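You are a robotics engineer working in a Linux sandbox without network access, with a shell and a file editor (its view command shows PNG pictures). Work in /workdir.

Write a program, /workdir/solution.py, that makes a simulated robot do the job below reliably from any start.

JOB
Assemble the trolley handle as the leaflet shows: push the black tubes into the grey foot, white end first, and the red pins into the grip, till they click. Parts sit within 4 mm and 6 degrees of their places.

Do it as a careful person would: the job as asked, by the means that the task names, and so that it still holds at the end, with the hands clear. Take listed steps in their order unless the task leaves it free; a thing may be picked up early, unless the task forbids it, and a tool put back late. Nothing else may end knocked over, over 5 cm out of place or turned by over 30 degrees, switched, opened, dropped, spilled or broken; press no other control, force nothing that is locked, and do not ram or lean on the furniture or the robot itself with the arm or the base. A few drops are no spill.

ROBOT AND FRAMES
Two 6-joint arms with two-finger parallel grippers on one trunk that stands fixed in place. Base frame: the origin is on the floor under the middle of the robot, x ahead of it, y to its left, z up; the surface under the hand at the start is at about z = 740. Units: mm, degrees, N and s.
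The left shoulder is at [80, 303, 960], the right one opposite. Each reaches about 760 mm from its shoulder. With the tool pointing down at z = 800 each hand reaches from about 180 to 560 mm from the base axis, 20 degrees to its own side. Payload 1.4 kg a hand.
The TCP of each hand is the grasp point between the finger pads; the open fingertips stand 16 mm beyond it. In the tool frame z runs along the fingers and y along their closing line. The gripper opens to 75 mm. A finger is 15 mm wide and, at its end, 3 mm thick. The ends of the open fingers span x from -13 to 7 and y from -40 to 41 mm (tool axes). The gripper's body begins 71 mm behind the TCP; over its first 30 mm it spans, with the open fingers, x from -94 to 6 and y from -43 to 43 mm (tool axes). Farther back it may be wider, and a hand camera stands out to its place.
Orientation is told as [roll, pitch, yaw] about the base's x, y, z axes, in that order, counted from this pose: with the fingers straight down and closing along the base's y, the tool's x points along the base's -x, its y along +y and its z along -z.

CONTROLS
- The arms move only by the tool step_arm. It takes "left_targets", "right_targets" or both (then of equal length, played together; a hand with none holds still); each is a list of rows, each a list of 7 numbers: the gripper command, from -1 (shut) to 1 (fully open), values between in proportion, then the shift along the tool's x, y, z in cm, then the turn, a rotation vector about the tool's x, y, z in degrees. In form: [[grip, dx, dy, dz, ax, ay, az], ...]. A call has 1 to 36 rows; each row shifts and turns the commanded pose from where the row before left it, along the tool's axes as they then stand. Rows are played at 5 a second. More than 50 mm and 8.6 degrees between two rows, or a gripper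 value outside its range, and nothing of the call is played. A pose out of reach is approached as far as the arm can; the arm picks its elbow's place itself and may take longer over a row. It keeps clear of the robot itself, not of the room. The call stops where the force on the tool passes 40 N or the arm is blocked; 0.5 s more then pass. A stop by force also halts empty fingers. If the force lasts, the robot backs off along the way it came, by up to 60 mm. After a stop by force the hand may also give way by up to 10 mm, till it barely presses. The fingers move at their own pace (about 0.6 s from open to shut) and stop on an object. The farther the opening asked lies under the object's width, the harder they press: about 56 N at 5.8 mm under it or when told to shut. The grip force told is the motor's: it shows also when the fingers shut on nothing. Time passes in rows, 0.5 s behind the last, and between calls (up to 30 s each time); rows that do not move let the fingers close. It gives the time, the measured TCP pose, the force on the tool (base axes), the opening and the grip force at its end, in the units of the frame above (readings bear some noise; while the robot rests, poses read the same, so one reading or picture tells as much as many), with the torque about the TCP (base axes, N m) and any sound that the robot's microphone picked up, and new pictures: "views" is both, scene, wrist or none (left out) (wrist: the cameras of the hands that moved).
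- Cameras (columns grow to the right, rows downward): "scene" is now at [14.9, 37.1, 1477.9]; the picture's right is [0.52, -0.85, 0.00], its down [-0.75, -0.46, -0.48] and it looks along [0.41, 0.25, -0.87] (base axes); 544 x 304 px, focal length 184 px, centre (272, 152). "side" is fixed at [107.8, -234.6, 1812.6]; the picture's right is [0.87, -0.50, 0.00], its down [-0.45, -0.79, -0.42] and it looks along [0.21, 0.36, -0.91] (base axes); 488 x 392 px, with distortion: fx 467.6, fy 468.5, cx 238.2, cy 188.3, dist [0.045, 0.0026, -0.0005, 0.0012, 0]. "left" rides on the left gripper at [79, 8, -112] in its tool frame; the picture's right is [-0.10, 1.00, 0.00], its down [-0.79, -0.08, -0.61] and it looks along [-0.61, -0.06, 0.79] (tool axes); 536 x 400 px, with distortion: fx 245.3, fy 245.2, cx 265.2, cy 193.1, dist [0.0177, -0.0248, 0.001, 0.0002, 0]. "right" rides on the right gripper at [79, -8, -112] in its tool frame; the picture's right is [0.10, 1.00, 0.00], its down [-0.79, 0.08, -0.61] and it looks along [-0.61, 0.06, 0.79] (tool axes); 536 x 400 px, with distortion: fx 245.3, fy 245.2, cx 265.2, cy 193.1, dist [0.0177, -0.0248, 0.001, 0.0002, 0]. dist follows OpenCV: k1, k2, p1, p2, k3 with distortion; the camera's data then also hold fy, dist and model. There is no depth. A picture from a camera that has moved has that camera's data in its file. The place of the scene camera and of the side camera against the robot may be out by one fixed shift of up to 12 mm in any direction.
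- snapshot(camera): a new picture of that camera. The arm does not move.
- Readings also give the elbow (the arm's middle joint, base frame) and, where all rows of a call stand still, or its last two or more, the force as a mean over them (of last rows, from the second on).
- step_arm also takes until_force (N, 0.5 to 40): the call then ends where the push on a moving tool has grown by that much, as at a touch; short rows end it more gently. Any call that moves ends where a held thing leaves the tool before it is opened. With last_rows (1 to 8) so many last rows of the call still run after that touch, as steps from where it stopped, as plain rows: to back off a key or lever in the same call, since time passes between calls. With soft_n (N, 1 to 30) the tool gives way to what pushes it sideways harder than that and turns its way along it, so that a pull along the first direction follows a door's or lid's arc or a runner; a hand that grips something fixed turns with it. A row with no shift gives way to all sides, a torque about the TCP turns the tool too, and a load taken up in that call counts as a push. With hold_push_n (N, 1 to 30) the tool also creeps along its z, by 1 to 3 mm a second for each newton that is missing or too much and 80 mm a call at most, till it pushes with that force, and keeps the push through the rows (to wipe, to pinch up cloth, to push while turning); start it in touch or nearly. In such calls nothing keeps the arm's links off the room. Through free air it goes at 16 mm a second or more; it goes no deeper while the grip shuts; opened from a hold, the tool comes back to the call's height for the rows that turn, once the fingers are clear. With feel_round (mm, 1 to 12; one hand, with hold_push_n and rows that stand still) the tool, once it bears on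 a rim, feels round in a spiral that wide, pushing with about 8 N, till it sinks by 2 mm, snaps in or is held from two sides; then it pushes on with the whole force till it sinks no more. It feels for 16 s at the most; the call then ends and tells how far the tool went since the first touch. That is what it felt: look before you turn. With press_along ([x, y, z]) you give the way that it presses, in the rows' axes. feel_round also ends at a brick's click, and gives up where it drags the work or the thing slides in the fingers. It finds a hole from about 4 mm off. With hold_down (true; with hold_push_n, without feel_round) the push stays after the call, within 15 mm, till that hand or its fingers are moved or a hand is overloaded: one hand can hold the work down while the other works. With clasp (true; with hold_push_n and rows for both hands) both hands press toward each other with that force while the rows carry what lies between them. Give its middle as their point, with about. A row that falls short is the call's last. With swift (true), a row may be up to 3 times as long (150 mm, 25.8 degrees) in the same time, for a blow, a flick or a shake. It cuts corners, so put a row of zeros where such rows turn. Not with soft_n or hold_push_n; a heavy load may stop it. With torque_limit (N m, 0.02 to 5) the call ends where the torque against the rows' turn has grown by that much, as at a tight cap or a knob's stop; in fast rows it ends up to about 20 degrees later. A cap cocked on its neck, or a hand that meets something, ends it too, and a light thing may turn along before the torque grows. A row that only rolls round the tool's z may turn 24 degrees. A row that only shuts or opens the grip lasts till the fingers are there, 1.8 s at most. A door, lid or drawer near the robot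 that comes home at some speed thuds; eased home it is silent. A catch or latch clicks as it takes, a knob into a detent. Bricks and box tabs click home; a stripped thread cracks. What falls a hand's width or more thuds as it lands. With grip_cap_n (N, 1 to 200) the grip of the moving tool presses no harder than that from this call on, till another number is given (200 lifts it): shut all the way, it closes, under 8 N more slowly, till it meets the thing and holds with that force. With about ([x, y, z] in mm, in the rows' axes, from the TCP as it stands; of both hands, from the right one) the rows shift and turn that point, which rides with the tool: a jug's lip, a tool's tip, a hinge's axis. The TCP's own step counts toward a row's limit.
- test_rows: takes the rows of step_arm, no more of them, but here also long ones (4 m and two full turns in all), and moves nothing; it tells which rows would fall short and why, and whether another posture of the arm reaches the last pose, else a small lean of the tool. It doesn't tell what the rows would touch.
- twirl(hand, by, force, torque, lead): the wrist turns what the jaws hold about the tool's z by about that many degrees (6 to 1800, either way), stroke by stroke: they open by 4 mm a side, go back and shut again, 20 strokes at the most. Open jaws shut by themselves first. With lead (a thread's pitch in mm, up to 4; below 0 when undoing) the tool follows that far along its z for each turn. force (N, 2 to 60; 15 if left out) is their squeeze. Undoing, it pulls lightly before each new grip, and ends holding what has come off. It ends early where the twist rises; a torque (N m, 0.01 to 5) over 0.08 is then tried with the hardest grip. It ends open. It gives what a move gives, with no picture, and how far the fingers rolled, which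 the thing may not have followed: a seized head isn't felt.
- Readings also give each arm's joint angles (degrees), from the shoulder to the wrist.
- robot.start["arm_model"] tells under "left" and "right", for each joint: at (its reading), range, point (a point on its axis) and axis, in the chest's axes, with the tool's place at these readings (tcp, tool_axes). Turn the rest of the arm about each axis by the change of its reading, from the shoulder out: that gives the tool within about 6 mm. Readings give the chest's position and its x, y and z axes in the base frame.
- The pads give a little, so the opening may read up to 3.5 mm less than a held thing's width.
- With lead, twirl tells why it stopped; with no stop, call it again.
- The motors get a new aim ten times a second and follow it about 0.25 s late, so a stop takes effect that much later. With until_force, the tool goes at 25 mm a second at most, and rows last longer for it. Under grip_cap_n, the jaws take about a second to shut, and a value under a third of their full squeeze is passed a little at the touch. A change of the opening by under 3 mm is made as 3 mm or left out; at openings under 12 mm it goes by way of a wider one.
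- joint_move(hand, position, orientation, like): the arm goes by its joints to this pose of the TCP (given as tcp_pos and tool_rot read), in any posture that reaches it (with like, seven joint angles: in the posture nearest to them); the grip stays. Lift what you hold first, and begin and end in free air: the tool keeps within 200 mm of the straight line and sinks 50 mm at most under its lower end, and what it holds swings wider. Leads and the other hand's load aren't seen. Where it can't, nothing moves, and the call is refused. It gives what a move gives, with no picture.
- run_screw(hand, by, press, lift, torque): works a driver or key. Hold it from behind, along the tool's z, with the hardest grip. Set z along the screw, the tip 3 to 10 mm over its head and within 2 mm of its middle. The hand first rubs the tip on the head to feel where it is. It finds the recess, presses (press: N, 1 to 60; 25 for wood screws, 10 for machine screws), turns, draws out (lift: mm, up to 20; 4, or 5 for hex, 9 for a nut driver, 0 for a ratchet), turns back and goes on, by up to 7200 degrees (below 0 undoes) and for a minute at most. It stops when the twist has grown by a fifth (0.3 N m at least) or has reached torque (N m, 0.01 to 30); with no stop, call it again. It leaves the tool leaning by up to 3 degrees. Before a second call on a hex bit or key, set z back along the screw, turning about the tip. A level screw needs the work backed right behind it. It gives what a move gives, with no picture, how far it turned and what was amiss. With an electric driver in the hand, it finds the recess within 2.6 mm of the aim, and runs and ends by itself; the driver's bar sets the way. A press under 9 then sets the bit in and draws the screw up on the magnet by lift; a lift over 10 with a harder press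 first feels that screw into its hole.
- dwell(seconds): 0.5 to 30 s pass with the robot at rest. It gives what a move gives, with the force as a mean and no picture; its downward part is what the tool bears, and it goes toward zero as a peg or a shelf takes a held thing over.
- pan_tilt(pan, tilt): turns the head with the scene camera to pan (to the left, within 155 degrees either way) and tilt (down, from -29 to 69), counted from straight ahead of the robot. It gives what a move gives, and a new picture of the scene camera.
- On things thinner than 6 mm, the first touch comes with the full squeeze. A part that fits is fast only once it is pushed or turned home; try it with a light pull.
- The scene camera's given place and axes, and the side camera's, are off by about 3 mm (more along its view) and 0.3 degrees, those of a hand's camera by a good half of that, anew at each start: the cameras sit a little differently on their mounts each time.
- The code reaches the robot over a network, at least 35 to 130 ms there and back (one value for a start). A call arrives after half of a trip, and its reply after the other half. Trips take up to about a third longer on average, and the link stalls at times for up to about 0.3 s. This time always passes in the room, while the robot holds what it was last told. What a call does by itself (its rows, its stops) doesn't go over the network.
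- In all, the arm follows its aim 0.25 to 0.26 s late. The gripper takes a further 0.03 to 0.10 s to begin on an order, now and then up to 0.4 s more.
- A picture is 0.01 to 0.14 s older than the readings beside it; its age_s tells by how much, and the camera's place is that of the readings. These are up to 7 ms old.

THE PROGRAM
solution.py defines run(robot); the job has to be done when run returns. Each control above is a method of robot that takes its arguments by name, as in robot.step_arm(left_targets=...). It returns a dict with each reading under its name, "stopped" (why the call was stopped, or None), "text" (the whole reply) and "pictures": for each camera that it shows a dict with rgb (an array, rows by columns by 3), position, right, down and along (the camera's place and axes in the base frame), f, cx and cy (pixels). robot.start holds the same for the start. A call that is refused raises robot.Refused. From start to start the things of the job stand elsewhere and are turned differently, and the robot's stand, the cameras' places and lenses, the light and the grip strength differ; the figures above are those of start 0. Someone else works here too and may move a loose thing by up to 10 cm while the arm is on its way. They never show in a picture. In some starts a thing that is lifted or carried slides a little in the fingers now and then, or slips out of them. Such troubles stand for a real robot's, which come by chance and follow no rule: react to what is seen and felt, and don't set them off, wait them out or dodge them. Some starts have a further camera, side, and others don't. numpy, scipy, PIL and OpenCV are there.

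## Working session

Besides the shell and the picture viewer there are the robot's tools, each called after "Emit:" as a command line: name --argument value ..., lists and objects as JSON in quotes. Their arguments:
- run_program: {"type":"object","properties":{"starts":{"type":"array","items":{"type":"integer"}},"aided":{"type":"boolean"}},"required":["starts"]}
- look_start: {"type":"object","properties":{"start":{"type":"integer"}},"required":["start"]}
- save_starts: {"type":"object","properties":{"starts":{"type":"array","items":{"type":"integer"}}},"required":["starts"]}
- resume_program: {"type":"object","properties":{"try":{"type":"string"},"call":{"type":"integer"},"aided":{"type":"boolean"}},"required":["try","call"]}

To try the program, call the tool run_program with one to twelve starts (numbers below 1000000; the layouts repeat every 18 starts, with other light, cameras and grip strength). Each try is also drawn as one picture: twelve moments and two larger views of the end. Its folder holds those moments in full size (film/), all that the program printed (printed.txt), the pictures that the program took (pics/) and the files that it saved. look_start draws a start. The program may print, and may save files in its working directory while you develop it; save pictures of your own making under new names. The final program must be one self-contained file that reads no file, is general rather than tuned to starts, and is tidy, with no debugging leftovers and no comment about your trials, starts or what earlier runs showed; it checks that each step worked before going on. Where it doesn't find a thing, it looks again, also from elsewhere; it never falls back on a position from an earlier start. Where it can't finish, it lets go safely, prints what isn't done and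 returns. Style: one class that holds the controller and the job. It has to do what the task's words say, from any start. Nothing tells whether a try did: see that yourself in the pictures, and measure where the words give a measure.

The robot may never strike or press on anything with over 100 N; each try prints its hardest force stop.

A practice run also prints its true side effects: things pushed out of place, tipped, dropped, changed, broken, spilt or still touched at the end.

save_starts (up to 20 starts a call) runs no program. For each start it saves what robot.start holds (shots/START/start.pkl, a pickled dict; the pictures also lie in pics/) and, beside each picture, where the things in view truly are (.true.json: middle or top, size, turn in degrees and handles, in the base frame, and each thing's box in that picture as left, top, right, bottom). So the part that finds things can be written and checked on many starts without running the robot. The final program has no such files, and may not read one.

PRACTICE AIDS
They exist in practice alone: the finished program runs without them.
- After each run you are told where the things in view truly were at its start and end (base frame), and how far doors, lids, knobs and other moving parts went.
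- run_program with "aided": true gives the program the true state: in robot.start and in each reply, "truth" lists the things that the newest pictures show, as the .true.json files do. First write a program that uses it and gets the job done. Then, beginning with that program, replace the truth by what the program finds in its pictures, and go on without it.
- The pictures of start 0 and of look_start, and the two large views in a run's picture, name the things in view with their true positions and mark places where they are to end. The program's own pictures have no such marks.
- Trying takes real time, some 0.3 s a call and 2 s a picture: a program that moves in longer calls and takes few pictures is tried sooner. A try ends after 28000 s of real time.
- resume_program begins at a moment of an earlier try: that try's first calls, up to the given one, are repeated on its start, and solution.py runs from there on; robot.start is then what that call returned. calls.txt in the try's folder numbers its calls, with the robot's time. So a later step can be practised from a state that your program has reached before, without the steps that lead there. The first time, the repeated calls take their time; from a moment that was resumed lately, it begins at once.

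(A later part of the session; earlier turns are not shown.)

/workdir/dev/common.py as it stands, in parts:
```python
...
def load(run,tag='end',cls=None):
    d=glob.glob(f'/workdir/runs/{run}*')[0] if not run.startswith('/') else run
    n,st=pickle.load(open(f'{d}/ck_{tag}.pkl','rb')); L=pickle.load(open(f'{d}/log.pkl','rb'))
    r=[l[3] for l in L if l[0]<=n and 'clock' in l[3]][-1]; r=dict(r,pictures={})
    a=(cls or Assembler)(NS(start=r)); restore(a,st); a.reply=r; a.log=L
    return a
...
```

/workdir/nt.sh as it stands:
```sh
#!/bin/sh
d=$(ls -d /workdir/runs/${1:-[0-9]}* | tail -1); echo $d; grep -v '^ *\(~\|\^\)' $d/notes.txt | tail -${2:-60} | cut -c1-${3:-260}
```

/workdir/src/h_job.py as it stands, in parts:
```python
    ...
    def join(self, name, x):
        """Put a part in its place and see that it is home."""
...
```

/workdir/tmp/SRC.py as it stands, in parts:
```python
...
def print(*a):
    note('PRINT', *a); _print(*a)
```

```bash
cd /workdir && cat dev/harness.py tmp/main.py dev/common.py dev/mock.py dev/calls.py; ls runs | tail -30; nproc
```

```text
# ================= practice harness (not part of the final program)
import pickle, time, traceback, os, sys
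np.set_printoptions(precision=1, suppress=True, linewidth=220)
KIND = {'handle foot': 'foot', 'guide bezel': 'bezel', 'hand grip': 'grip', 'outer tube': 'outer', 'inner tube': 'inner', 'lock pin': 'pin', 'pin block': 'block'}
class Spy:
    Refused = Exception
    def __init__(s, robot, n=0):
        s.robot, s.n, s.start, s.log = robot, n, robot.start, []
        s.Refused = getattr(robot, 'Refused', Exception)
        s.keep('start', {}, robot.start)
    def keep(s, name, kw, r):
        s.log.append((s.n, name, kw, {**r, 'pictures': {k: {a: b for a, b in p.items() if a != 'rgb'} for k, p in r.get('pictures', {}).items()}}))
    def __getattr__(s, name):
        def call(**kw):
            r = getattr(s.robot, name)(**kw); s.n += 1; s.keep(name, kw, r); return r
        return call
LOG = []
def note(*a):
    LOG.append(' '.join(str(x) for x in a))
def state_of(a):
    st = {k: v for k, v in vars(a).items() if k not in ('robot', 'views', 'shapes', 'frames', 'reply', 'finger_skin', 'arm_skin')}
    st['frames'] = {k: {x: y for x, y in vars(f).items() if x != 'shape'} for k, f in a.frames.items()}
    return st
def restore(a, st):
    st = pickle.loads(pickle.dumps(st))
    for k, f in st.pop('frames').items(): vars(a.frames[k]).update(f)
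    vars(a).update(st)
def checkpoint(a, tag):
    pickle.dump((a.robot.n, state_of(a)), open(f'ck_{tag}.pkl', 'wb')); note('CK', tag, 'call', a.robot.n, 't', a.reply['clock'])
def truth_of(a, name):
    T = a.pose(name); c = [t for t in a.reply.get('truth', []) if KIND.get(t['name']) == kind_of(name)]
    return min(c, key=lambda t: np.linalg.norm(np.array(t['centre']) - T[:3, 3])) if c else None
def tell(a, *names):
    out = ''
    for n in names:
        t = truth_of(a, n); T = a.pose(n)
        out += f" | {n} est {T[:3, 3]} y{yaw_of(T):.1f}" + (f" true {t['centre']} y{t['yaw']} t{t.get('tilt')} z{t['foot_top_z']}" if t else '')
    return out
def traced(cls, names):
    for n in names:
        def wrapit(f, n):
            def g(self, *args, **kw):
                note(f'[{self.robot.n} {self.reply["clock"]:.0f}s]', n, *[x for x in args if isinstance(x, (str, int, float))])
                return f(self, *args, **kw)
            return g
        if hasattr(cls, n): setattr(cls, n, wrapit(getattr(cls, n), n))
def drive(robot, body, ck=None):
    n, st = pickle.load(open(ck, 'rb')) if ck else (0, None)
    spy = Spy(robot, n); t0 = time.process_time()
    if ck:
        first = dict(robot.start, pictures={})
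        a = Assembler(NS(start=first)); a.robot = spy; restore(a, st); a.take(first)
    else:
        a = Assembler(spy)
    try:
        body(a)
    except Exception:
        tb = traceback.extract_tb(sys.exc_info()[2]); print('EXC', repr(sys.exc_info()[1]), ' > '.join(f'{f.name}:{f.lineno}' for f in tb if f.name != 'g'))
    note('cpu', round(time.process_time() - t0))
    checkpoint(a, 'end')
    pickle.dump(spy.log, open('log.pkl', 'wb')); open('notes.txt', 'w').write('\n'.join(LOG) + '\n')
def status(a, name, x, tag=''):
    r = a.reply; rel = to_twist(inv(a.seat(name, x)) @ a.pose(name)); extra = [l for l in r['text'].split('\n') if 'click' in l or 'sound' in l or 'heard' in l]
    note(tag, f'[{a.robot.n}]', 'off', a.offset(name, x), 'rot', rel[3:], 'FR', r['right_ft_force'], 'FL', r['left_ft_force'], 'w', r['left_gripper_width'], r['right_gripper_width'], *extra)
def truth_rel(a, name, x):
    f, t = truth_of(a, 'foot'), truth_of(a, name)
    if f and t:
        d = apply(inv(flat(*f['centre'], f['yaw'])), t['centre']); s = a.spread(name, 'foot')
        note('     true', d, 'yaw', t['yaw'], f['yaw'], 'z', t['foot_top_z'], f['foot_top_z'], 'est', a.pose(name, 'foot')[:3, 3], 'sd', np.sqrt(np.diag(s)).round(2).tolist())
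_print = print
def print(*a):
    note('PRINT', *a); _print(*a)
traced(Assembler, ['survey', 'search', 'grasp', 'release', 'shift_part', 'overview', 'fetch', 'recover', 'join', 'engage', 'slide', 'push_home', 'snap_home', 'set_command', 'inspect'])
class Dbg:
    def shove(a, name, x, gap, force, *r):
        d = _shove(a, name, x, gap, force, *r); status(a, name, x, f'shove {gap:.0f} {force}'); return d
    def press(a, T, line, stroke, force, *r):
        _press(a, T, line, stroke, force, *r)
        if r: note(f'press [{a.robot.n}]', force, 'skew', r[0] * 100, 'stroke %.1f' % stroke, 'tips', apply(inv(line) @ a.pose('right'), (0, 0, 16)), 'SNAP' * a.snapped)
    def watch(a, name):
        _watch(a, name); truth_rel(a, name, 0)
    def review(a, name):
        g = _review(a, name); note('review', name, round(g, 1)); truth_rel(a, name, 0); return g
_shove, _watch, _press, _review = Assembler.shove, Assembler.watch, Assembler.press, Assembler.review
Assembler.shove, Assembler.watch, Assembler.press, Assembler.review = Dbg.shove, Dbg.watch, Dbg.press, Dbg.review
def body(a):
    if a.site is None:
        a.attempt(a.survey); checkpoint(a, 'survey')
        a.attempt(a.place_foot); note('site', a.site[:3, 3], yaw_of(a.site)); checkpoint(a, 'foot')
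    for k, (kind, x) in enumerate(STEPS):
        if not any(a.frames[n].home and a.frames[n].line == x and kind_of(n) == kind for n in PARTS):
            a.attempt(a.fit_next, kind, x); checkpoint(a, f'{k}{kind}')
    a.attempt(a.inspect); checkpoint(a, 'inspect'); a.attempt(a.clear_hands); print('DONE')
def run(robot): drive(robot, body)
import pickle,glob,time,sys,os
os.environ['OMP_NUM_THREADS']='1'
SRC=''.join(open(f).read() for f in sorted(glob.glob('/workdir/src/*.py')))+open('/workdir/dev/harness.py').read()
open('/workdir/tmp/SRC.py','w').write(SRC)
exec(compile(SRC,'/workdir/tmp/SRC.py','exec'))
def truth_parts(truth):
    out=[]
    for t in truth:
        k=KIND.get(t['name'])
        if k:
            T=flat(t['centre'][0],t['centre'][1],t['centre'][2],t['yaw']+dict(grip=90,block=90,pin=90).get(k,0))
            if k=='grip': T=T@shift(0,1.5,0)
            out.append((k,T))
    return out
def survey_log(s): return pickle.load(open(glob.glob(f'/workdir/runs/00[89]_start{s}/log.pkl')[0],'rb'))
def all_truth(L):
    d={}
    for l in L:
        for t in l.get('truth',[]): d[(t['name'],round(t['centre'][0]/8),round(t['centre'][1]/8))]=t
    return truth_parts(d.values())
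def compare(a,tr,show=True):
    pairs=[]
    for n in a.known():
        T=a.pose(n); c=[TT for k,TT in tr if k==kind_of(n)]
        if c: pairs.append((n,T,min(c,key=lambda TT:np.linalg.norm(TT[:2,3]-T[:2,3]))))
    good=[p for p in pairs if a.frames[p[0]].seen>=0] or pairs
    A=np.array([p[1][:2,3] for p in good]);B=np.array([p[2][:2,3] for p in good]); ca,cb=A.mean(0),B.mean(0)
    z=((B-cb)@[1,1j]*np.conj((A-ca)@[1,1j])).sum(); G=flat(*cb,0,np.degrees(np.angle(z)))@shift(*-ca,0)
    o=f'gauge {(cb-ca).round(0)} {np.degrees(np.angle(z)):.1f} |'
    for n,T,TT in pairs:
        e=to_twist(inv(TT)@G@T); yw=wrap(yaw_of(G@T)-yaw_of(TT),180 if kind_of(n) in('inner','block') else 360)
        o+=f" {n[:2]}{'' if a.frames[n].seen>=0 else '?'}{'!' if a.frames[n].missed>a.frames[n].seen else ''} {np.linalg.norm(e[:2]):.1f}/{yw:.0f}"
    return o+' missing '+str([n for n in THINGS if n not in a.known()])*(len(a.known())<10)
def overlay(a,view,scale=2,gamma=0.7,names=None):
    im=cv2.resize((255*(view.rgb[...,::-1]/255)**gamma).astype(np.uint8),None,fx=scale,fy=scale,interpolation=cv2.INTER_CUBIC)
    for n in names or a.known():
        sh=a.frames[n].shape; sh.outline=getattr(sh,'outline',sh.body)
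        e=visible_edges(view,sh,inv(a.camera(view))@a.pose(n),a.in_the_way(view,[n]))
        if e is None: continue
        ok=a.frames[n].seen==view.clock
        for u,b in zip(e.pixel,e.border): cv2.circle(im,tuple((((u+0.5)*scale-0.5)*8).astype(int)),5,((0,255,255) if b else (0,160,0)) if ok else (0,0,255),-1,cv2.LINE_AA,3)
    return im[::-1,::-1] if view.hand else im
def load(run,tag='end',cls=None):
    d=glob.glob(f'/workdir/runs/{run}*')[0] if not run.startswith('/') else run
    n,st=pickle.load(open(f'{d}/ck_{tag}.pkl','rb')); L=pickle.load(open(f'{d}/log.pkl','rb'))
    r=[l[3] for l in L if l[0]<=n and 'clock' in l[3]][-1]; r=dict(r,pictures={})
    a=(cls or Assembler)(NS(start=r)); restore(a,st); a.reply=r; a.log=L
    return a
class Done(BaseException): pass
class Replay:
    """plays back the logged replies of a run, with its pictures"""
    Refused=Exception
    def __init__(s,run,stop=10**9):
        from PIL import Image
        s.d=glob.glob(f'/workdir/runs/{run}')[0]; s.L=pickle.load(open(f'{s.d}/log.pkl','rb')); s.i=0; s.stop=stop; s.n=s.L[0][0]; s.files={}
        for cam in ('left','right','scene','side'):
            idx=[i for i,l in enumerate(s.L) if cam in l[3].get('pictures',{})]; fs=sorted(glob.glob(f'{s.d}/pics/*_{cam}.png'),key=lambda f:int(f.split('/')[-1].split('_')[0]))
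            for i,f in zip(idx[::-1],fs[::-1]): s.files[i,cam]=f
        s.start=s.get(0)
    def get(s,i):
        r=s.L[i][3]
        return {**r,'pictures':{c:{**p,'rgb':cv2.imread(s.files[i,c])[...,::-1].copy()} for c,p in r.get('pictures',{}).items() if (i,c) in s.files}}
    def __getattr__(s,name):
        def call(**kw):
            s.i+=1
            if s.i>=len(s.L) or s.L[s.i][0]>s.stop: raise Done()
            if s.L[s.i][1]!=name: print('replay diverged at',s.L[s.i][0],name,s.L[s.i][1]); raise Done()
            s.n=s.L[s.i][0]
            return s.get(s.i)
        return call
def replay(run,stop=10**9,hook=None):
    """run that try's own solution.py on its logged replies; hook(ns) may patch it first. Gives the namespace, with the controller as A"""
    R=Replay(run,stop); ns={}; src=open(f'{R.d}/solution.py').read(); exec(compile(src,f'{R.d}/solution.py','exec'),ns)
    init=ns['Assembler'].__init__
    def keep(a,robot): ns['A']=a; init(a,robot)
    ns['Assembler'].__init__=keep; ns['checkpoint']=lambda *a:None; ns['R']=R
    if hook: hook(ns)
    cwd=os.getcwd(); os.makedirs('/tmp/rp',exist_ok=True); os.chdir('/tmp/rp')
    try: ns['run'](R)
    except Done: pass
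    os.chdir(cwd); return ns
exec(open('/workdir/dev/common.py').read())
class Mock(Assembler):
    """kinematic stand-in: commands are reached at once, everything is seen."""
    def boot(s):
        s.robot=NS(n=0); s.tests=0
        for h in HANDS:
            if not hasattr(s.frames[h],'burden'): s.frames[h].burden=None
        return s
    def follow(s,ways,pushes=None):
        s.robot.n+=1
        for h,p in ways.items():
            arm=s.frames[h]; sp=s.spare(h,np.array(p)).min()
            if sp<-3: note('!! spare',h,sp.round(1))
            arm.q=arm.aim=s.joints_for(h,p[-1],np.zeros(6))[0]; arm.load=own_weight(h,joint_frames(h,arm.q)); arm.errors[12:]=0; s.pose_arm(h); s.command[h]=forward(h,arm.q)
            arm.width=(s.grip[h]+1)*37.5 if s.grip[h]>-1 else arm.width
    def settle(s,*a,**k): pass
    def set_jaws(s,h,w):
        s.grip[h]=w/37.5-1; s.frames[h].width=w if w>0 else getattr(s,'next_width',0)
    def best_hold(s,*a):
        h=super().best_hold(*a)
        if h: s.next_width=h.width
        return h
    def look(s,h,first=()):
        s.robot.n+=1; s.reply['clock']+=1
        for n in s.known(): s.frames[n].seen=s.reply['clock']
        return NS(clock=s.reply['clock'])
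    def allowed(s,h,poses):
        s.tests+=1; plate=faces_of([BASE_PLATE])
        for T in poses:
            F=joint_frames(h,s.true_joints(h,T))
            if distance_to(plate,apply(F[3],s.arm_skin[1][1])).min()<27 or distance_to(plate,apply(F[6],s.arm_skin[5][1])).min()<20 or s.spare(h,T)<-5: return False
        return True
import pickle,sys,glob,re
# usage: calls.py run from to [hand] [thing]
L=pickle.load(open(glob.glob(f'/workdir/runs/{sys.argv[1]}*')[0]+'/log.pkl','rb')); lo,hi=int(sys.argv[2]),int(sys.argv[3]); h=sys.argv[4] if len(sys.argv)>4 else 'right'
for n,name,kw,r in L:
    if lo<=n<=hi:
        x=[l[:230] for l in r['text'].split('\n') if not re.match(r'(left|right|chest|head|clock)[_ :]',l)]
        if 'clock' not in r: print(n,name,x); continue
        t=[(t['centre'],t['yaw'],t.get('tilt')) for t in r.get('truth',[]) if len(sys.argv)>5 and sys.argv[5] in t['name']]
        print(n,name[:4],len(kw.get(h+'_targets',[])),'P'*bool(r['pictures']),r[h+'_tcp_pos'],r[h+'_tool_rot'],'w',r[h+'_gripper_width'],'F',r[h+'_ft_force'],*t,*x)
024_start4
024_start5
025_start2
026_start2
026_start3
026_start5
027_start2
027_start3
027_start5
028_start3
030_start3
030_start4
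030_start5
030_start6
031_start5
032_start0
032_start1
032_start2
032_start4
032_start8
032_start9
033_start0
033_start10
033_start11
033_start12
033_start13
033_start14
033_start15
033_start16
033_start7
2
```

```bash
cd /workdir && ./nt.sh 033_start10 30 200; python3 dev/calls.py 033_start10 30 80 right | cut -c1-330 | grep -v '^[0-9]* test' | head -60; ls runs/033_start10 runs/033_start10/pics | head -40
```

```text
/workdir/runs/033_start10
[54 97s] search
[54 97s] overview
PRINT Trouble: out of reach
[64 112s] recover
[64 112s] set_command left
[65 113s] search
[65 113s] overview
PRINT Trouble: out of reach
[75 129s] recover
[75 129s] set_command left
[76 130s] search
[76 130s] overview
PRINT Trouble: cannot find outer 2, inner 2
[162 239s] recover
[162 239s] search
[162 239s] overview
PRINT Trouble: out of reach
[171 253s] recover
[171 253s] set_command left
[172 254s] search
[172 254s] overview
PRINT Trouble: out of reach
[182 270s] recover
[182 270s] set_command left
[183 270s] search
[183 270s] overview
PRINT Trouble: out of reach
PRINT EXC Trouble('out of reach') drive:1935 > body:1967 > attempt:1831 > recover:1844 > search:1251 > peek:1211 > travel:1181 > follow:1098 > send:1056 > step:1076
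cpu 40
CK end call 193 t 286.1
30 step 1 P [447.9, -218.1, 849.8] [-0.7, -2.9, 42.9] w 0.0 F [-2.6, -0.3, 0.1]
32 step 11  [215.4, -257.6, 852.6] [-0.1, -2.5, 42.8] w 0.0 F [0.8, -0.1, -0.4]
33 step 1 P [215.4, -257.6, 852.6] [-0.1, -2.5, 42.8] w 0.0 F [1.1, -0.2, 0.3]
35 step 17  [256.1, -486.9, 952.5] [-0.9, -12.4, -26.8] w 0.0 F [-0.3, 0.8, -0.1]
36 pan_ 0 P [256.1, -486.9, 952.5] [-0.9, -12.4, -26.8] w 0.0 F [-1.6, 1.6, -0.6]
38 step 0  [256.1, -487.1, 952.6] [-0.9, -12.4, -26.8] w 0.0 F [-0.1, 0.7, 0.1]
39 step 0 P [256.2, -487.1, 952.6] [-0.9, -12.4, -26.8] w 0.0 F [-0.5, 0.9, -0.3]
42 step 0  [256.2, -487.3, 952.7] [-0.9, -12.4, -26.9] w 0.0 F [-0.1, 1.0, 1.2]
43 join 0  [256.2, -487.3, 952.7] [-0.9, -12.4, -26.9] w 0.0 F [-0.6, 1.1, -0.6]
46 step 0  [256.3, -487.4, 952.8] [-0.9, -12.4, -26.9] w 0.0 F [-0.3, 0.6, -0.1]
47 pan_ 0 P [256.6, -487.4, 953.1] [-0.9, -12.4, -26.9] w 0.0 F [-0.3, 0.5, 0.7]
49 step 0  [256.6, -487.5, 953.1] [-0.9, -12.4, -26.9] w 0.0 F [-0.1, 1.0, 0.1]
50 step 0 P [256.6, -487.5, 953.2] [-0.9, -12.4, -26.9] w 0.0 F [0.3, 0.7, -0.4]
53 step 0  [256.7, -487.6, 953.3] [-1.0, -12.4, -26.9] w 0.0 F [-0.6, 0.9, -0.9]
54 join 0  [256.7, -487.6, 953.3] [-1.0, -12.4, -26.9] w 0.0 F [-0.2, 0.3, -0.6]
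57 step 0  [256.8, -487.7, 953.3] [-1.0, -12.5, -26.9] w 0.0 F [0.7, 0.8, -0.3]
58 pan_ 0 P [256.8, -487.7, 953.3] [-1.0, -12.5, -26.9] w 0.0 F [-0.8, 1.1, -0.7]
60 step 0  [256.8, -487.8, 953.4] [-1.0, -12.5, -27.0] w 0.0 F [-0.6, 0.7, -0.5]
61 step 0 P [256.8, -487.8, 953.4] [-1.0, -12.5, -27.0] w 0.0 F [-1.1, 0.1, 0.3]
64 step 0  [256.9, -487.9, 953.5] [-1.0, -12.5, -27.0] w 0.0 F [0.1, 1.2, -1.1]
65 join 0  [256.9, -487.9, 953.5] [-1.0, -12.5, -27.0] w 0.0 F [-1.5, 0.9, -1.2]
68 step 0  [256.7, -488.0, 953.5] [-1.0, -12.5, -27.0] w 0.0 F [0.7, 1.2, -0.1]
69 pan_ 0 P [256.7, -488.0, 953.5] [-1.0, -12.5, -27.0] w 0.0 F [-0.7, 1.5, -0.1]
71 step 0  [256.7, -488.0, 953.5] [-1.0, -12.5, -27.0] w 0.0 F [-0.5, -0.1, -0.5]
72 step 0 P [256.7, -488.0, 953.5] [-1.0, -12.5, -27.0] w 0.0 F [-0.1, 0.2, -0.3]
75 step 0  [256.7, -488.1, 953.6] [-1.0, -12.5, -27.0] w 0.0 F [-0.5, 0.4, 0.4]
76 join 0  [256.8, -488.1, 953.6] [-1.0, -12.5, -27.0] w 0.0 F [-0.1, 0.6, -0.5]
79 step 0  [256.8, -488.2, 953.6] [-1.0, -12.5, -27.0] w 0.0 F [-0.7, -0.3, -0.3]
80 pan_ 0 P [256.8, -488.2, 953.6] [-1.0, -12.5, -27.0] w 0.0 F [-0.2, 0.7, -0.1]
runs/033_start10:
calls.txt
ck_end.pkl
film
film.png
log.pkl
notes.txt
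pics
printed.txt
solution.py

runs/033_start10/pics:
000_left.json
000_left.png
000_right.json
000_right.png
000_scene.json
000_scene.png
000_side.json
000_side.png
006_scene.json
006_scene.png
011_left.json
011_left.png
015_left.json
015_left.png
019_left.json
019_left.png
027_right.json
027_right.png
031_right.json
031_right.png
035_right.json
035_right.png
039_right.json
039_right.png
042_right.json
042_right.png
046_scene.json
046_scene.png
```

```bash
cd /workdir && python3 - <<'E'
import glob,json
for s in (7,10,15,17):
    for f in sorted(glob.glob(f'shots/{s}/**/*scene*.true.json',recursive=True))[:1]:
        print(s,f)
E
ls shots shots/7 shots/7/*; cat runs/033_start7/printed.txt | head -30 | cut -c1-300
```

```text
7 shots/7/pics/000_scene.true.json
10 shots/10/pics/000_scene.true.json
15 shots/15/pics/000_scene.true.json
17 shots/17/pics/000_scene.true.json
shots/7/start.pkl

shots:
0
1
10
11
12
13
14
15
16
17
2
3
4
5
6
7
8
9

shots/7:
pics
start.pkl

shots/7/pics:
000_left.json
000_left.png
000_left.true.json
000_right.json
000_right.png
000_right.true.json
000_scene.json
000_scene.png
000_scene.true.json
000_side.json
000_side.png
000_side.true.json
Trouble: out of reach
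Trouble: cannot find inner 2
Trouble: cannot find inner 2
Trouble: cannot find inner 2
Trouble: cannot find inner 2
Trouble: cannot find inner 2
Trouble: cannot find inner 2
Trouble: cannot find inner 2
EXC Trouble('cannot find inner 2') drive:1935 > body:1967 > attempt:1831 > recover:1844 > search:1258
```

```bash
cd /workdir && python3 dev/calls.py 033_start10 36 54 left | cut -c1-400; python3 - <<'E'
import glob,json
for s in range(18):
    d={}
    for f in sorted(glob.glob(f'shots/{s}/pics/*.true.json')):
        j=json.load(open(f))
        L=j if isinstance(j,list) else j.get('things') or list(j.values())[0]
        for t in L: d[(t['name'],round(t['centre'][0]),round(t['centre'][1]))]=t['yaw']
    print(s,' '.join(f"{k[0][:3]}({k[1]},{k[2]},{v:.0f})" for k,v in sorted(d.items()) if k[0] in ('handle foot','guide bezel','hand grip','outer tube','inner tube','pin block','lock pin')))
E
cat dev/sheet.py
```

```text
36 pan_ 0 P [254.9, 470.6, 953.4] [2.3, -11.8, 26.3] w 0.0 F [0.4, 0.3, -0.1]
37 test_rows ['every row is in reach']
38 step 8  [201.9, 443.7, 889.2] [2.8, -0.6, 1.0] w 0.0 F [0.4, 0.5, 0.8]
39 step 1 P [201.9, 443.6, 889.2] [2.7, -0.7, 1.0] w 0.0 F [1.3, 1.2, 0.8]
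40 test_rows []
41 test_rows ['every row is in reach']
42 step 21  [208.9, 252.1, 887.5] [0.1, -1.9, 0.9] w 0.0 F [1.2, 0.1, -0.5]
43 join 0  [209.1, 252.2, 887.4] [0.0, -1.9, 1.0] w 0.0 F [0.3, 0.4, -0.4]
44 test_rows []
45 test_rows ['every row is in reach']
46 step 20  [256.1, 468.8, 952.4] [2.1, -11.7, 25.7] w 0.0 F [1.4, 0.5, -0.1]
47 pan_ 0 P [256.1, 468.8, 952.4] [2.1, -11.7, 25.7] w 0.0 F [0.4, 0.9, 0.7]
48 test_rows ['every row is in reach']
49 step 8  [201.9, 442.5, 889.2] [2.8, -0.9, 1.0] w 0.0 F [1.4, 0.7, 0.5]
50 step 1 P [202.1, 442.3, 889.2] [2.8, -0.8, 0.8] w 0.0 F [0.7, 1.0, -0.4]
51 test_rows []
52 test_rows ['every row is in reach']
53 step 21  [211.7, 254.0, 886.7] [0.1, -1.9, 0.7] w 0.0 F [1.1, 1.0, 0.6]
54 join 0  [211.0, 253.8, 886.2] [0.1, -1.8, 0.7] w 0.0 F [-0.3, 1.2, 0.5]
0 gui(420,470,-15) han(427,50,79) han(447,342,-30) inn(224,-28,4) inn(300,-51,-4) loc(417,-194,-60) loc(506,-32,-4) out(232,252,-1) out(289,264,4) pin(278,-315,-90)
1 gui(458,533,-6) han(476,44,-93) han(491,398,-16) inn(297,-14,9) inn(354,-50,0) loc(412,-120,177) loc(531,-208,-173) out(288,354,8) out(354,338,3) pin(328,-265,-90)
2 gui(651,332,16) han(594,-425,122) han(543,220,22) inn(343,-202,4) inn(511,-90,-2) loc(452,-325,159) loc(571,-194,-114) out(320,194,-2) out(409,244,2) pin(378,-415,-90)
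3 gui(515,407,-31) han(687,-431,56) han(507,272,3) inn(300,-167,6) inn(480,-142,-14) loc(481,-322,-113) loc(613,-303,116) out(280,231,-6) out(344,164,-2) pin(328,-365,-90)
4 gui(467,373,35) han(586,-345,-2) han(569,263,0) inn(311,-28,2) inn(474,-84,-3) loc(451,-367,-13) loc(599,-72,-10) out(323,251,6) out(405,179,-8) pin(378,-315,-90)
5 gui(390,504,17) han(443,-338,66) han(463,338,18) inn(242,-12,9) inn(359,-69,10) loc(377,107,-169) loc(476,-121,160) out(242,363,5) out(324,217,-2) pin(278,-265,-90)
6 gui(596,364,-12) han(533,-121,138) han(555,182,-3) inn(344,-136,2) inn(403,-100,-5) loc(341,-335,11) loc(481,-277,-103) out(331,193,-1) out(387,228,6) pin(378,-415,-90)
7 gui(419,513,-26) han(372,79,-71) han(381,379,36) inn(182,-19,10) inn(250,-33,-3) loc(498,-97,102) loc(498,63,4) out(196,387,-1) out(252,335,4) pin(228,-265,-90)
8 gui(606,382,13) han(502,-282,133) han(500,203,32) inn(290,-64,12) inn(382,-191,0) loc(271,-433,-8) loc(502,-115,-35) out(278,215,-4) out(361,193,0) pin(328,-365,-90)
9 gui(473,443,-1) han(612,-419,121) han(593,332,38) inn(345,-126,3) inn(425,-87,-10) loc(497,-97,-121) loc(620,-133,-75) out(326,248,-7) out(453,272,7) pin(378,-315,-90)
10 gui(391,522,19) han(437,-21,20) han(379,319,10) inn(176,-14,2) inn(304,19,-5) loc(233,-139,-55) loc(459,-223,-142) out(183,254,-9) out(255,330,3) pin(228,-265,-90)
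11 gui(498,415,-8) han(585,-374,165) han(480,286,-21) inn(284,-107,-2) inn(441,-185,5) loc(498,-172,-130) loc(559,-87,-68) out(290,286,-3) out(357,157,3) pin(328,-365,-90)
12 gui(573,470,-15) han(608,-330,163) han(475,341,-6) inn(298,-54,5) inn(444,-158,-3) loc(306,-382,142) loc(545,-159,100) out(310,319,-1) out(446,169,-29) pin(328,-315,-90)
13 gui(508,532,-24) han(547,-85,-79) han(510,347,33) inn(284,-30,3) inn(351,-61,-9) loc(443,8,64) loc(450,-252,175) out(277,335,-1) out(356,329,-15) pin(328,-265,-90)
14 gui(594,512,17) han(602,-192,-165) han(520,373,-30) inn(291,-79,8) inn(417,75,-18) loc(397,-339,176) loc(526,3,-109) out(280,290,-1) out(354,354,-7) pin(328,-265,-90)
15 gui(426,530,2) han(416,110,21) han(428,387,-32) inn(256,17,-5) inn(313,-43,-1) loc(362,-189,-67) loc(418,-309,136) out(253,312,-3) out(306,340,3) pin(278,-265,-90)
16 gui(445,373,6) han(490,-270,89) han(507,241,-3) inn(286,-189,7) inn(347,-222,3) loc(271,-487,-128) loc(687,-375,64) out(288,226,-13) out(391,78,-13) pin(328,-415,-90)
17 gui(781,163,-68) han(278,-545,-36) han(687,54,-26) inn(247,-85,-38) inn(332,-188,-59) loc(416,-220,-164) loc(538,-194,140) out(513,173,-51) out(602,176,-45)
import sys,cv2,numpy as np,glob,os
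# usage: sheet.py out cols scale [rot] files...
out=sys.argv[1];cols=int(sys.argv[2]);sc=float(sys.argv[3]);fs=sys.argv[4:]
crop=None
if fs[0].startswith('crop='): crop=[int(v) for v in fs[0][5:].split(',')];fs=fs[1:]
ims=[]
for f in fs:
    i=cv2.imread(f)
    if crop: i=i[crop[1]:crop[3],crop[0]:crop[2]]
    g=float(os.environ.get('G',1))
    if g!=1: i=(255*(i/255.)**g).astype(np.uint8)
    if os.environ.get('ROT'): i=i[::-1,::-1]
    i=cv2.resize(i,None,fx=sc,fy=sc,interpolation=cv2.INTER_CUBIC if sc>1 else cv2.INTER_AREA)
    cv2.putText(i,os.path.basename(f)[:-4] if not os.environ.get('FULL') else f[-40:],(3,14),0,0.5,(0,255,255),1)
    ims.append(i)
H=max(i.shape[0] for i in ims);W=max(i.shape[1] for i in ims)
def pad(i):
    o=np.zeros((H,W,3),np.uint8);o[:i.shape[0],:i.shape[1]]=i;return o
ims=[pad(i) for i in ims]
while len(ims)%cols: ims.append(np.zeros((H,W,3),np.uint8))
cv2.imwrite(out,np.vstack([np.hstack(ims[r:r+cols]) for r in range(0,len(ims),cols)]))
```

```bash
cd /workdir && python3 dev/sheet.py tmp/v.png 2 2 runs/033_start10/pics/006_scene.png runs/033_start10/pics/000_side.png runs/033_start7/pics/006_scene.png runs/033_start7/pics/000_side.png 2>&1 | tail -2; ls runs/033_start7/pics | head -20
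```

```text
000_left.json
000_left.png
000_right.json
000_right.png
000_scene.json
000_scene.png
000_side.json
000_side.png
006_scene.json
006_scene.png
011_left.json
011_left.png
015_left.json
015_left.png
019_left.json
019_left.png
027_right.json
027_right.png
031_right.json
031_right.png
```

View /workdir/tmp/v.png

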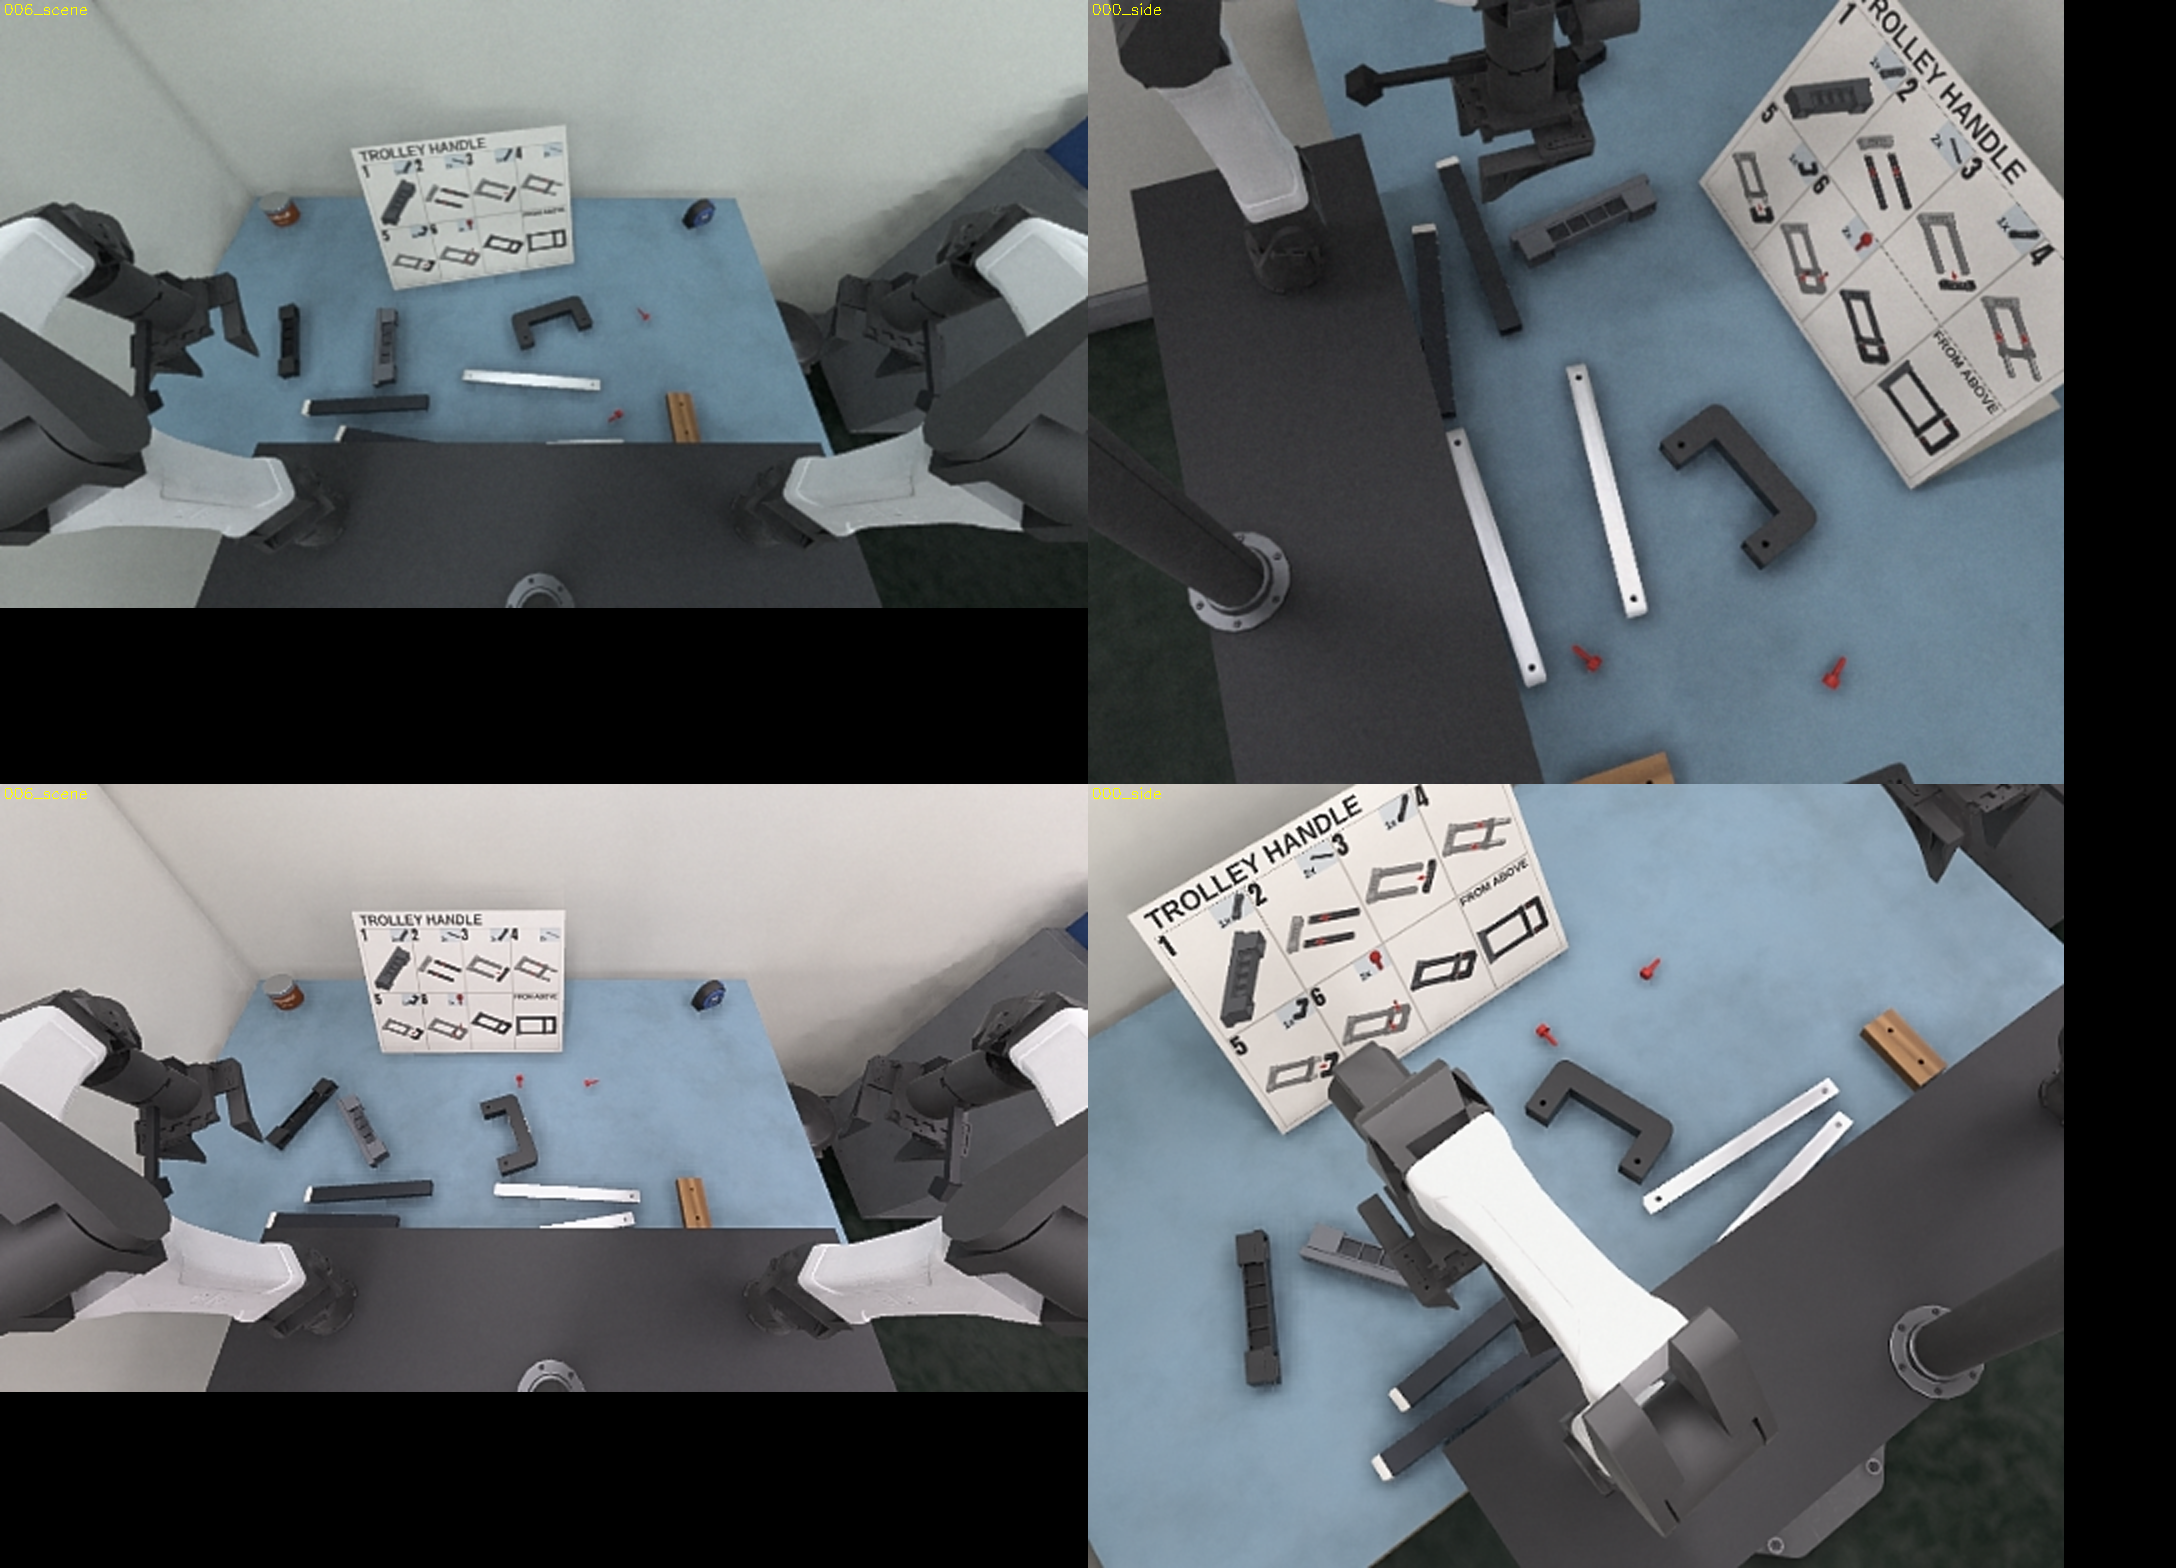

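```bash
cd /workdir && python3 dev/calls.py 033_start10 76 162 left | grep ' P ' | cut -c1-120 | head -30; python3 dev/calls.py 033_start10 76 162 right | grep ' P ' | cut -c1-120 | head -30; ls runs/033_start10/pics | grep png | tr '\n' ' '; python3 - <<'E'
import pickle
L=pickle.load(open('/workdir/runs/033_start10/log.pkl','rb'))
for n,name,kw,r in L:
    if n in (40,41,42): print(n,name,r['text'][:1500]); print(kw)
E
```

```text
80 pan_ 0 P [255.8, 467.8, 952.5] [1.9, -11.8, 25.7] w 0.0 F [1.3, 0.0, 0.8]
83 step 1 P [203.9, 443.3, 889.7] [2.9, -0.9, 0.9] w 0.0 F [0.7, 0.1, 0.5]
87 step 1 P [207.3, 251.5, 889.6] [0.0, -1.8, 0.8] w 0.0 F [1.7, 0.2, -0.1]
93 step 0 P [258.1, 470.4, 950.8] [2.2, -11.6, 25.7] w 0.0 F [0.0, -0.5, 0.6]
96 step 0 P [258.0, 470.3, 950.9] [2.2, -11.6, 25.7] w 0.0 F [1.6, -0.1, -0.3]
114 step 0 P [257.8, 470.3, 950.8] [2.2, -11.6, 25.7] w 0.0 F [0.8, -0.2, 1.2]
118 step 0 P [257.8, 470.2, 950.9] [2.2, -11.6, 25.7] w 0.0 F [0.5, 0.6, -0.3]
123 step 1 P [386.1, 439.7, 887.0] [2.1, -1.4, 0.9] w 0.0 F [-1.5, -0.9, -0.4]
126 step 1 P [388.3, 252.6, 887.3] [0.4, -1.7, 0.8] w 0.0 F [-2.0, 0.2, -0.3]
131 step 0 P [259.6, 471.0, 952.7] [2.0, -11.7, 25.4] w 0.0 F [0.3, 0.5, -1.5]
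134 step 0 P [259.7, 471.1, 952.8] [2.0, -11.7, 25.4] w 0.0 F [0.4, -0.6, -1.5]
137 step 0 P [260.1, 471.3, 953.0] [2.0, -11.8, 25.4] w 0.0 F [0.3, 0.1, -0.4]
140 step 0 P [260.1, 471.4, 953.2] [2.0, -11.8, 25.4] w 0.0 F [0.9, 0.2, -1.1]
145 step 1 P [523.3, 474.2, 873.3] [2.3, -20.4, -29.7] w 0.0 F [-2.4, -0.9, 0.1]
148 step 1 P [458.5, 218.1, 810.0] [-3.3, -56.2, 18.9] w 0.0 F [-1.9, 0.6, 1.6]
153 step 0 P [258.6, 471.2, 952.3] [2.0, -11.7, 25.6] w 0.0 F [-1.4, -1.5, -1.1]
156 step 0 P [258.7, 471.4, 952.4] [2.0, -11.8, 25.6] w 0.0 F [-0.8, -0.7, -0.1]
159 step 0 P [258.8, 471.5, 952.5] [2.0, -11.8, 25.6] w 0.0 F [-0.3, -1.2, 0.2]
162 step 0 P [258.6, 471.5, 952.9] [2.0, -11.8, 25.6] w 0.0 F [-0.3, -1.8, 0.0]
80 pan_ 0 P [256.8, -488.2, 953.6] [-1.0, -12.5, -27.0] w 0.0 F [-0.2, 0.7, -0.1]
83 step 0 P [256.8, -488.2, 953.6] [-1.0, -12.5, -27.0] w 0.0 F [-1.1, 0.0, -0.6]
87 step 0 P [256.8, -488.2, 953.6] [-1.0, -12.5, -27.0] w 0.0 F [0.4, 1.5, 0.2]
93 step 1 P [200.1, 103.2, 895.8] [3.5, -0.5, -2.4] w 0.0 F [-1.0, -2.2, -0.3]
96 step 1 P [201.4, -76.2, 893.2] [2.9, -1.1, -2.2] w 0.0 F [0.3, 0.0, -0.9]
114 step 1 P [210.9, -263.6, 890.8] [1.1, -2.2, -17.0] w 0.0 F [0.8, 1.1, -0.2]
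118 step 1 P [201.5, -460.6, 890.2] [-2.1, -1.4, -1.8] w 0.0 F [1.6, 0.3, 0.4]
123 step 0 P [257.0, -487.1, 952.6] [-0.6, -12.4, -26.7] w 0.0 F [-0.3, 0.3, -0.6]
126 step 0 P [257.1, -487.3, 952.7] [-0.6, -12.4, -26.7] w 0.0 F [-1.7, 0.8, 0.1]
131 step 1 P [332.2, 101.9, 878.8] [4.4, -21.0, -3.7] w 0.0 F [-0.8, -1.9, -0.4]
134 step 1 P [385.2, -82.4, 889.2] [2.3, -2.1, -2.2] w 0.0 F [-2.8, -0.9, -0.6]
137 step 1 P [386.7, -270.5, 888.6] [0.2, -2.9, -2.1] w 0.0 F [1.2, 0.1, -0.3]
140 step 1 P [386.4, -456.1, 888.2] [-1.7, -2.3, -1.8] w 0.0 F [-1.8, 1.0, -0.4]
145 step 0 P [259.9, -484.2, 954.1] [-0.8, -12.7, -26.9] w 0.0 F [1.2, 0.1, -0.4]
148 step 0 P [259.7, -484.2, 954.1] [-0.8, -12.7, -26.9] w 0.0 F [0.1, 0.6, -0.1]
153 step 1 P [472.4, 99.5, 850.2] [6.1, -41.5, -5.7] w 0.0 F [-1.4, -1.0, -0.2]
156 step 1 P [524.2, -121.2, 874.9] [0.9, -23.1, 27.7] w 0.0 F [-2.1, -0.7, 0.0]
159 step 1 P [520.3, -268.4, 875.7] [1.4, -22.9, -2.4] w 0.0 F [2.2, -0.2, -0.1]
162 step 1 P [517.3, -454.2, 875.9] [-0.3, -23.0, -2.0] w 0.0 F [-1.6, 0.3, 0.2]
000_left.png 000_right.png 000_scene.png 000_side.png 006_scene.png 011_left.png 015_left.png 019_left.png 027_right.png 031_right.png 035_right.png 039_right.png 042_right.png 046_scene.png 049_left.png 059_scene.png 062_left.png 072_scene.png 075_left.png 084_scene.png 087_left.png 096_scene.png 099_left.png 104_left.png 111_right.png 114_right.png 133_right.png 137_right.png 143_left.png 146_left.png 152_right.png 155_right.png 159_right.png 162_right.png 168_left.png 171_left.png 177_right.png 180_right.png 184_right.png 187_right.png 190_scene.png 193_left.png 202_scene.png 205_left.png 214_scene.png 217_left.png 40 test_rows left hand would fall short: row 5, 6, 7, 8 (row 5: the arm would meet the robot's body; short by 31.0 mm and 0.0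 degrees; no clear posture reaches the last pose from here; it does with the tool turned by [-11.0, 10.0, 0.0] degrees about the base axes)
{'left_targets': [[-1.0, -0.01, -0.73, 0.0, 0.51, -0.02, -0.41], [-1.0, -0.02, -2.02, -0.06, 0.14, -0.13, -0.01], [-1.0, -0.04, -3.05, -0.09, 0.26, -0.21, -0.0], [-1.0, -0.04, -3.64, -0.09, 0.39, -0.25, 0.02], [-1.0, -0.02, -3.67, -0.07, 0.46, -0.22, 0.03], [-1.0, 0.01, -3.12, -0.05, 0.43, -0.13, 0.03], [-1.0, 0.02, -2.09, -0.02, 0.29, -0.05, 0.02], [-1.0, 0.01, -0.73, -0.0, 0.1, -0.01, 0.01]]}
41 test_rows every row is in reach
{'left_targets': [[-1.0, -0.84, -0.05, 0.05, 0.49, -0.02, -0.42], [-1.0, -2.31, -0.09, 0.06, 0.06, -0.13, -0.04], [-1.0, -3.14, -0.13, 0.08, 0.08, -0.16, -0.04], [-1.0, -3.13, -0.12, 0.08, 0.07, -0.14, -0.03], [-1.0, -2.28, -0.09, 0.06, 0.05, -0.09, -0.01], [-1.0, -0.83, -0.03, 0.02, 0.02, -0.03, -0.0], [-1.0, 0.0, -0.71, -0.02, 0.05, -0.03, 0.01], [-1.0, 0.01, -2.02, -0.05, 0.15, -0.09, 0.03], [-1.0, 0.02, -3.03, -0.07, 0.23, -0.12, 0.04], [-1.0, 0.03, -3.58, -0.08, 0.3, -0.13, 0.04], [-1.0, 0.04, -3.59, -0.07, 0.32, -0.11, 0.04], [-1.0, 0.04, -3.05, -0.05, 0.29, -0.08, 0.04], [-1.0, 0.03, -2.04, -0.03, 0.19, -0.04, 0.02], [-1.0, 0.01, -0.72, -0.01, 0.07, -0.01, 0.01], [-1.0, 0.82, 0.01, -0.03, 0.01, 0.01, 0.0], [-1.0, 2.24, 0.03, -0.09, 0.03, 0.03, 0.0], [-1.0, 3.06, 0.04, -0.12, 0.05, 0.05, 0.0], [-1.0, 3.06, 0.03, -0.13, 0.06, 0.04, 0.0], [-1.0, 2.25, 0.02, -0.1, 0.06, 0.03, -0.0], [-1.0, 0.82, 0.01, -0.04, 0.02, 0.01, -0.0]]}
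42 step_arm clock: 79.3
left_tcp_pos: [208.9, 252.1, 887.5]
left_tool_rot: [0.1, -1.9, 0.9]
left_ft_force: [1.2, 0.1, -0.5]
left_torque: [-0.01, 0.0, 0.0]
left_gripper_width: 0.0
left_grasp_force: 38.7
left_joint angles: [14.2, -14.5, 0.0, 138.3, 54.4, 90.6, 15.1]
left_elbow: [14.9, 311.0, 1215.8]
left hand out of reach, approached as far as the arm can: row 20 (row 20: the arm would meet the robot's body; short by 4.0 mm and 0.0 degrees)
right_tcp_pos: [256.2, -487.3, 952.7]
right_tool_rot: [-0.9, -12.4, -26.9]
right_ft_force: [-0.1, 1.0, 1.2]
right_torque: [0.04, -0.02, 0.05]
right_gripper_width: 0.0
right_grasp_force: 43.8
right_joint angles: [-42.7, -2.0, 0.0, 111.8, 57.9, 87.6, -15.4]
right_elbow: [67.9, -307.1, 1224.0]
left joints allow a turn about the tool's z of: [0.0, -110.0]
chest position: [-0.1, 0.2, 959.9]
chest axes: [[1.0, 0.0, 0.0], [0.0, 1.0, 0.0], [0.0, 0.0, 1.0]]
head pan, tilt: [0.0, 58.1]
{'left_targets': [[-1.0, -1.03, 0.09, 0.06, 0.14, -0.01, -0.5], [-1.0, -2.32, -0.12, 0.08, 0.09, -0.15, -0.04], [-1.0, -3.03, -0.23, 0.09, 0.29, 0.12, -0.03], [-1.0, -3.08, -0.17, 0.09, 0.17, -0.01, -0.02], [-1.0, -2.29, -0.11, 0.07, 0.08, -0.08, -0.01], [-1.0, -0.83, -0.04, 0.03, 0.03, -0.03, -0.01], [-1.0, 0.1, -0.75, -0.36, -0.21, -0.79, -0.01], [-1.0, -0.07, -2.02, -0.02, 0.21, -0.31, 0.02], [-1.0, 0.03, -3.08, -0.06, 0.47, -0.16, 0.03], [-1.0, 0.05, -3.62, -0.06, 0.48, -0.12, 0.04], [-1.0, 0.07, -3.59, -0.05, 0.39, -0.07, 0.04], [-1.0, 0.0, -3.05, 0.07, 0.32, 0.19, 0.04], [-1.0, -0.06, -2.06, 0.13, 0.15, 0.34, 0.03], [-1.0, 0.04, -0.72, -0.0, 0.06, 0.06, 0.01], [-1.0, 0.97, 0.05, -0.27, 0.12, -0.63, -0.01], [-1.0, 2.25, 0.04, -0.07, 0.03, 0.09, 0.0], [-1.0, 3.07, 0.06, -0.09, 0.04, 0.12, 0.0], [-1.0, 3.26, 0.09, -0.13, -0.06, 0.56, 0.01], [-1.0, 2.25, 0.04, -0.06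, 0.04, 0.09, 0.0], [-1.0, 0.83, 0.01, -0.03, 0.02, 0.03, 0.0], [-1.0, -0.0, -0.0, 0.0, 0.0, 0.0, 0.0]], 'views': 'none'}
```

```bash
cd /workdir && ROT=1 G=0.7 python3 dev/sheet.py tmp/v.png 3 1 runs/033_start10/pics/{099_left,104_left,111_right,114_right,133_right,146_left}.png
```

```text
(no output)
```

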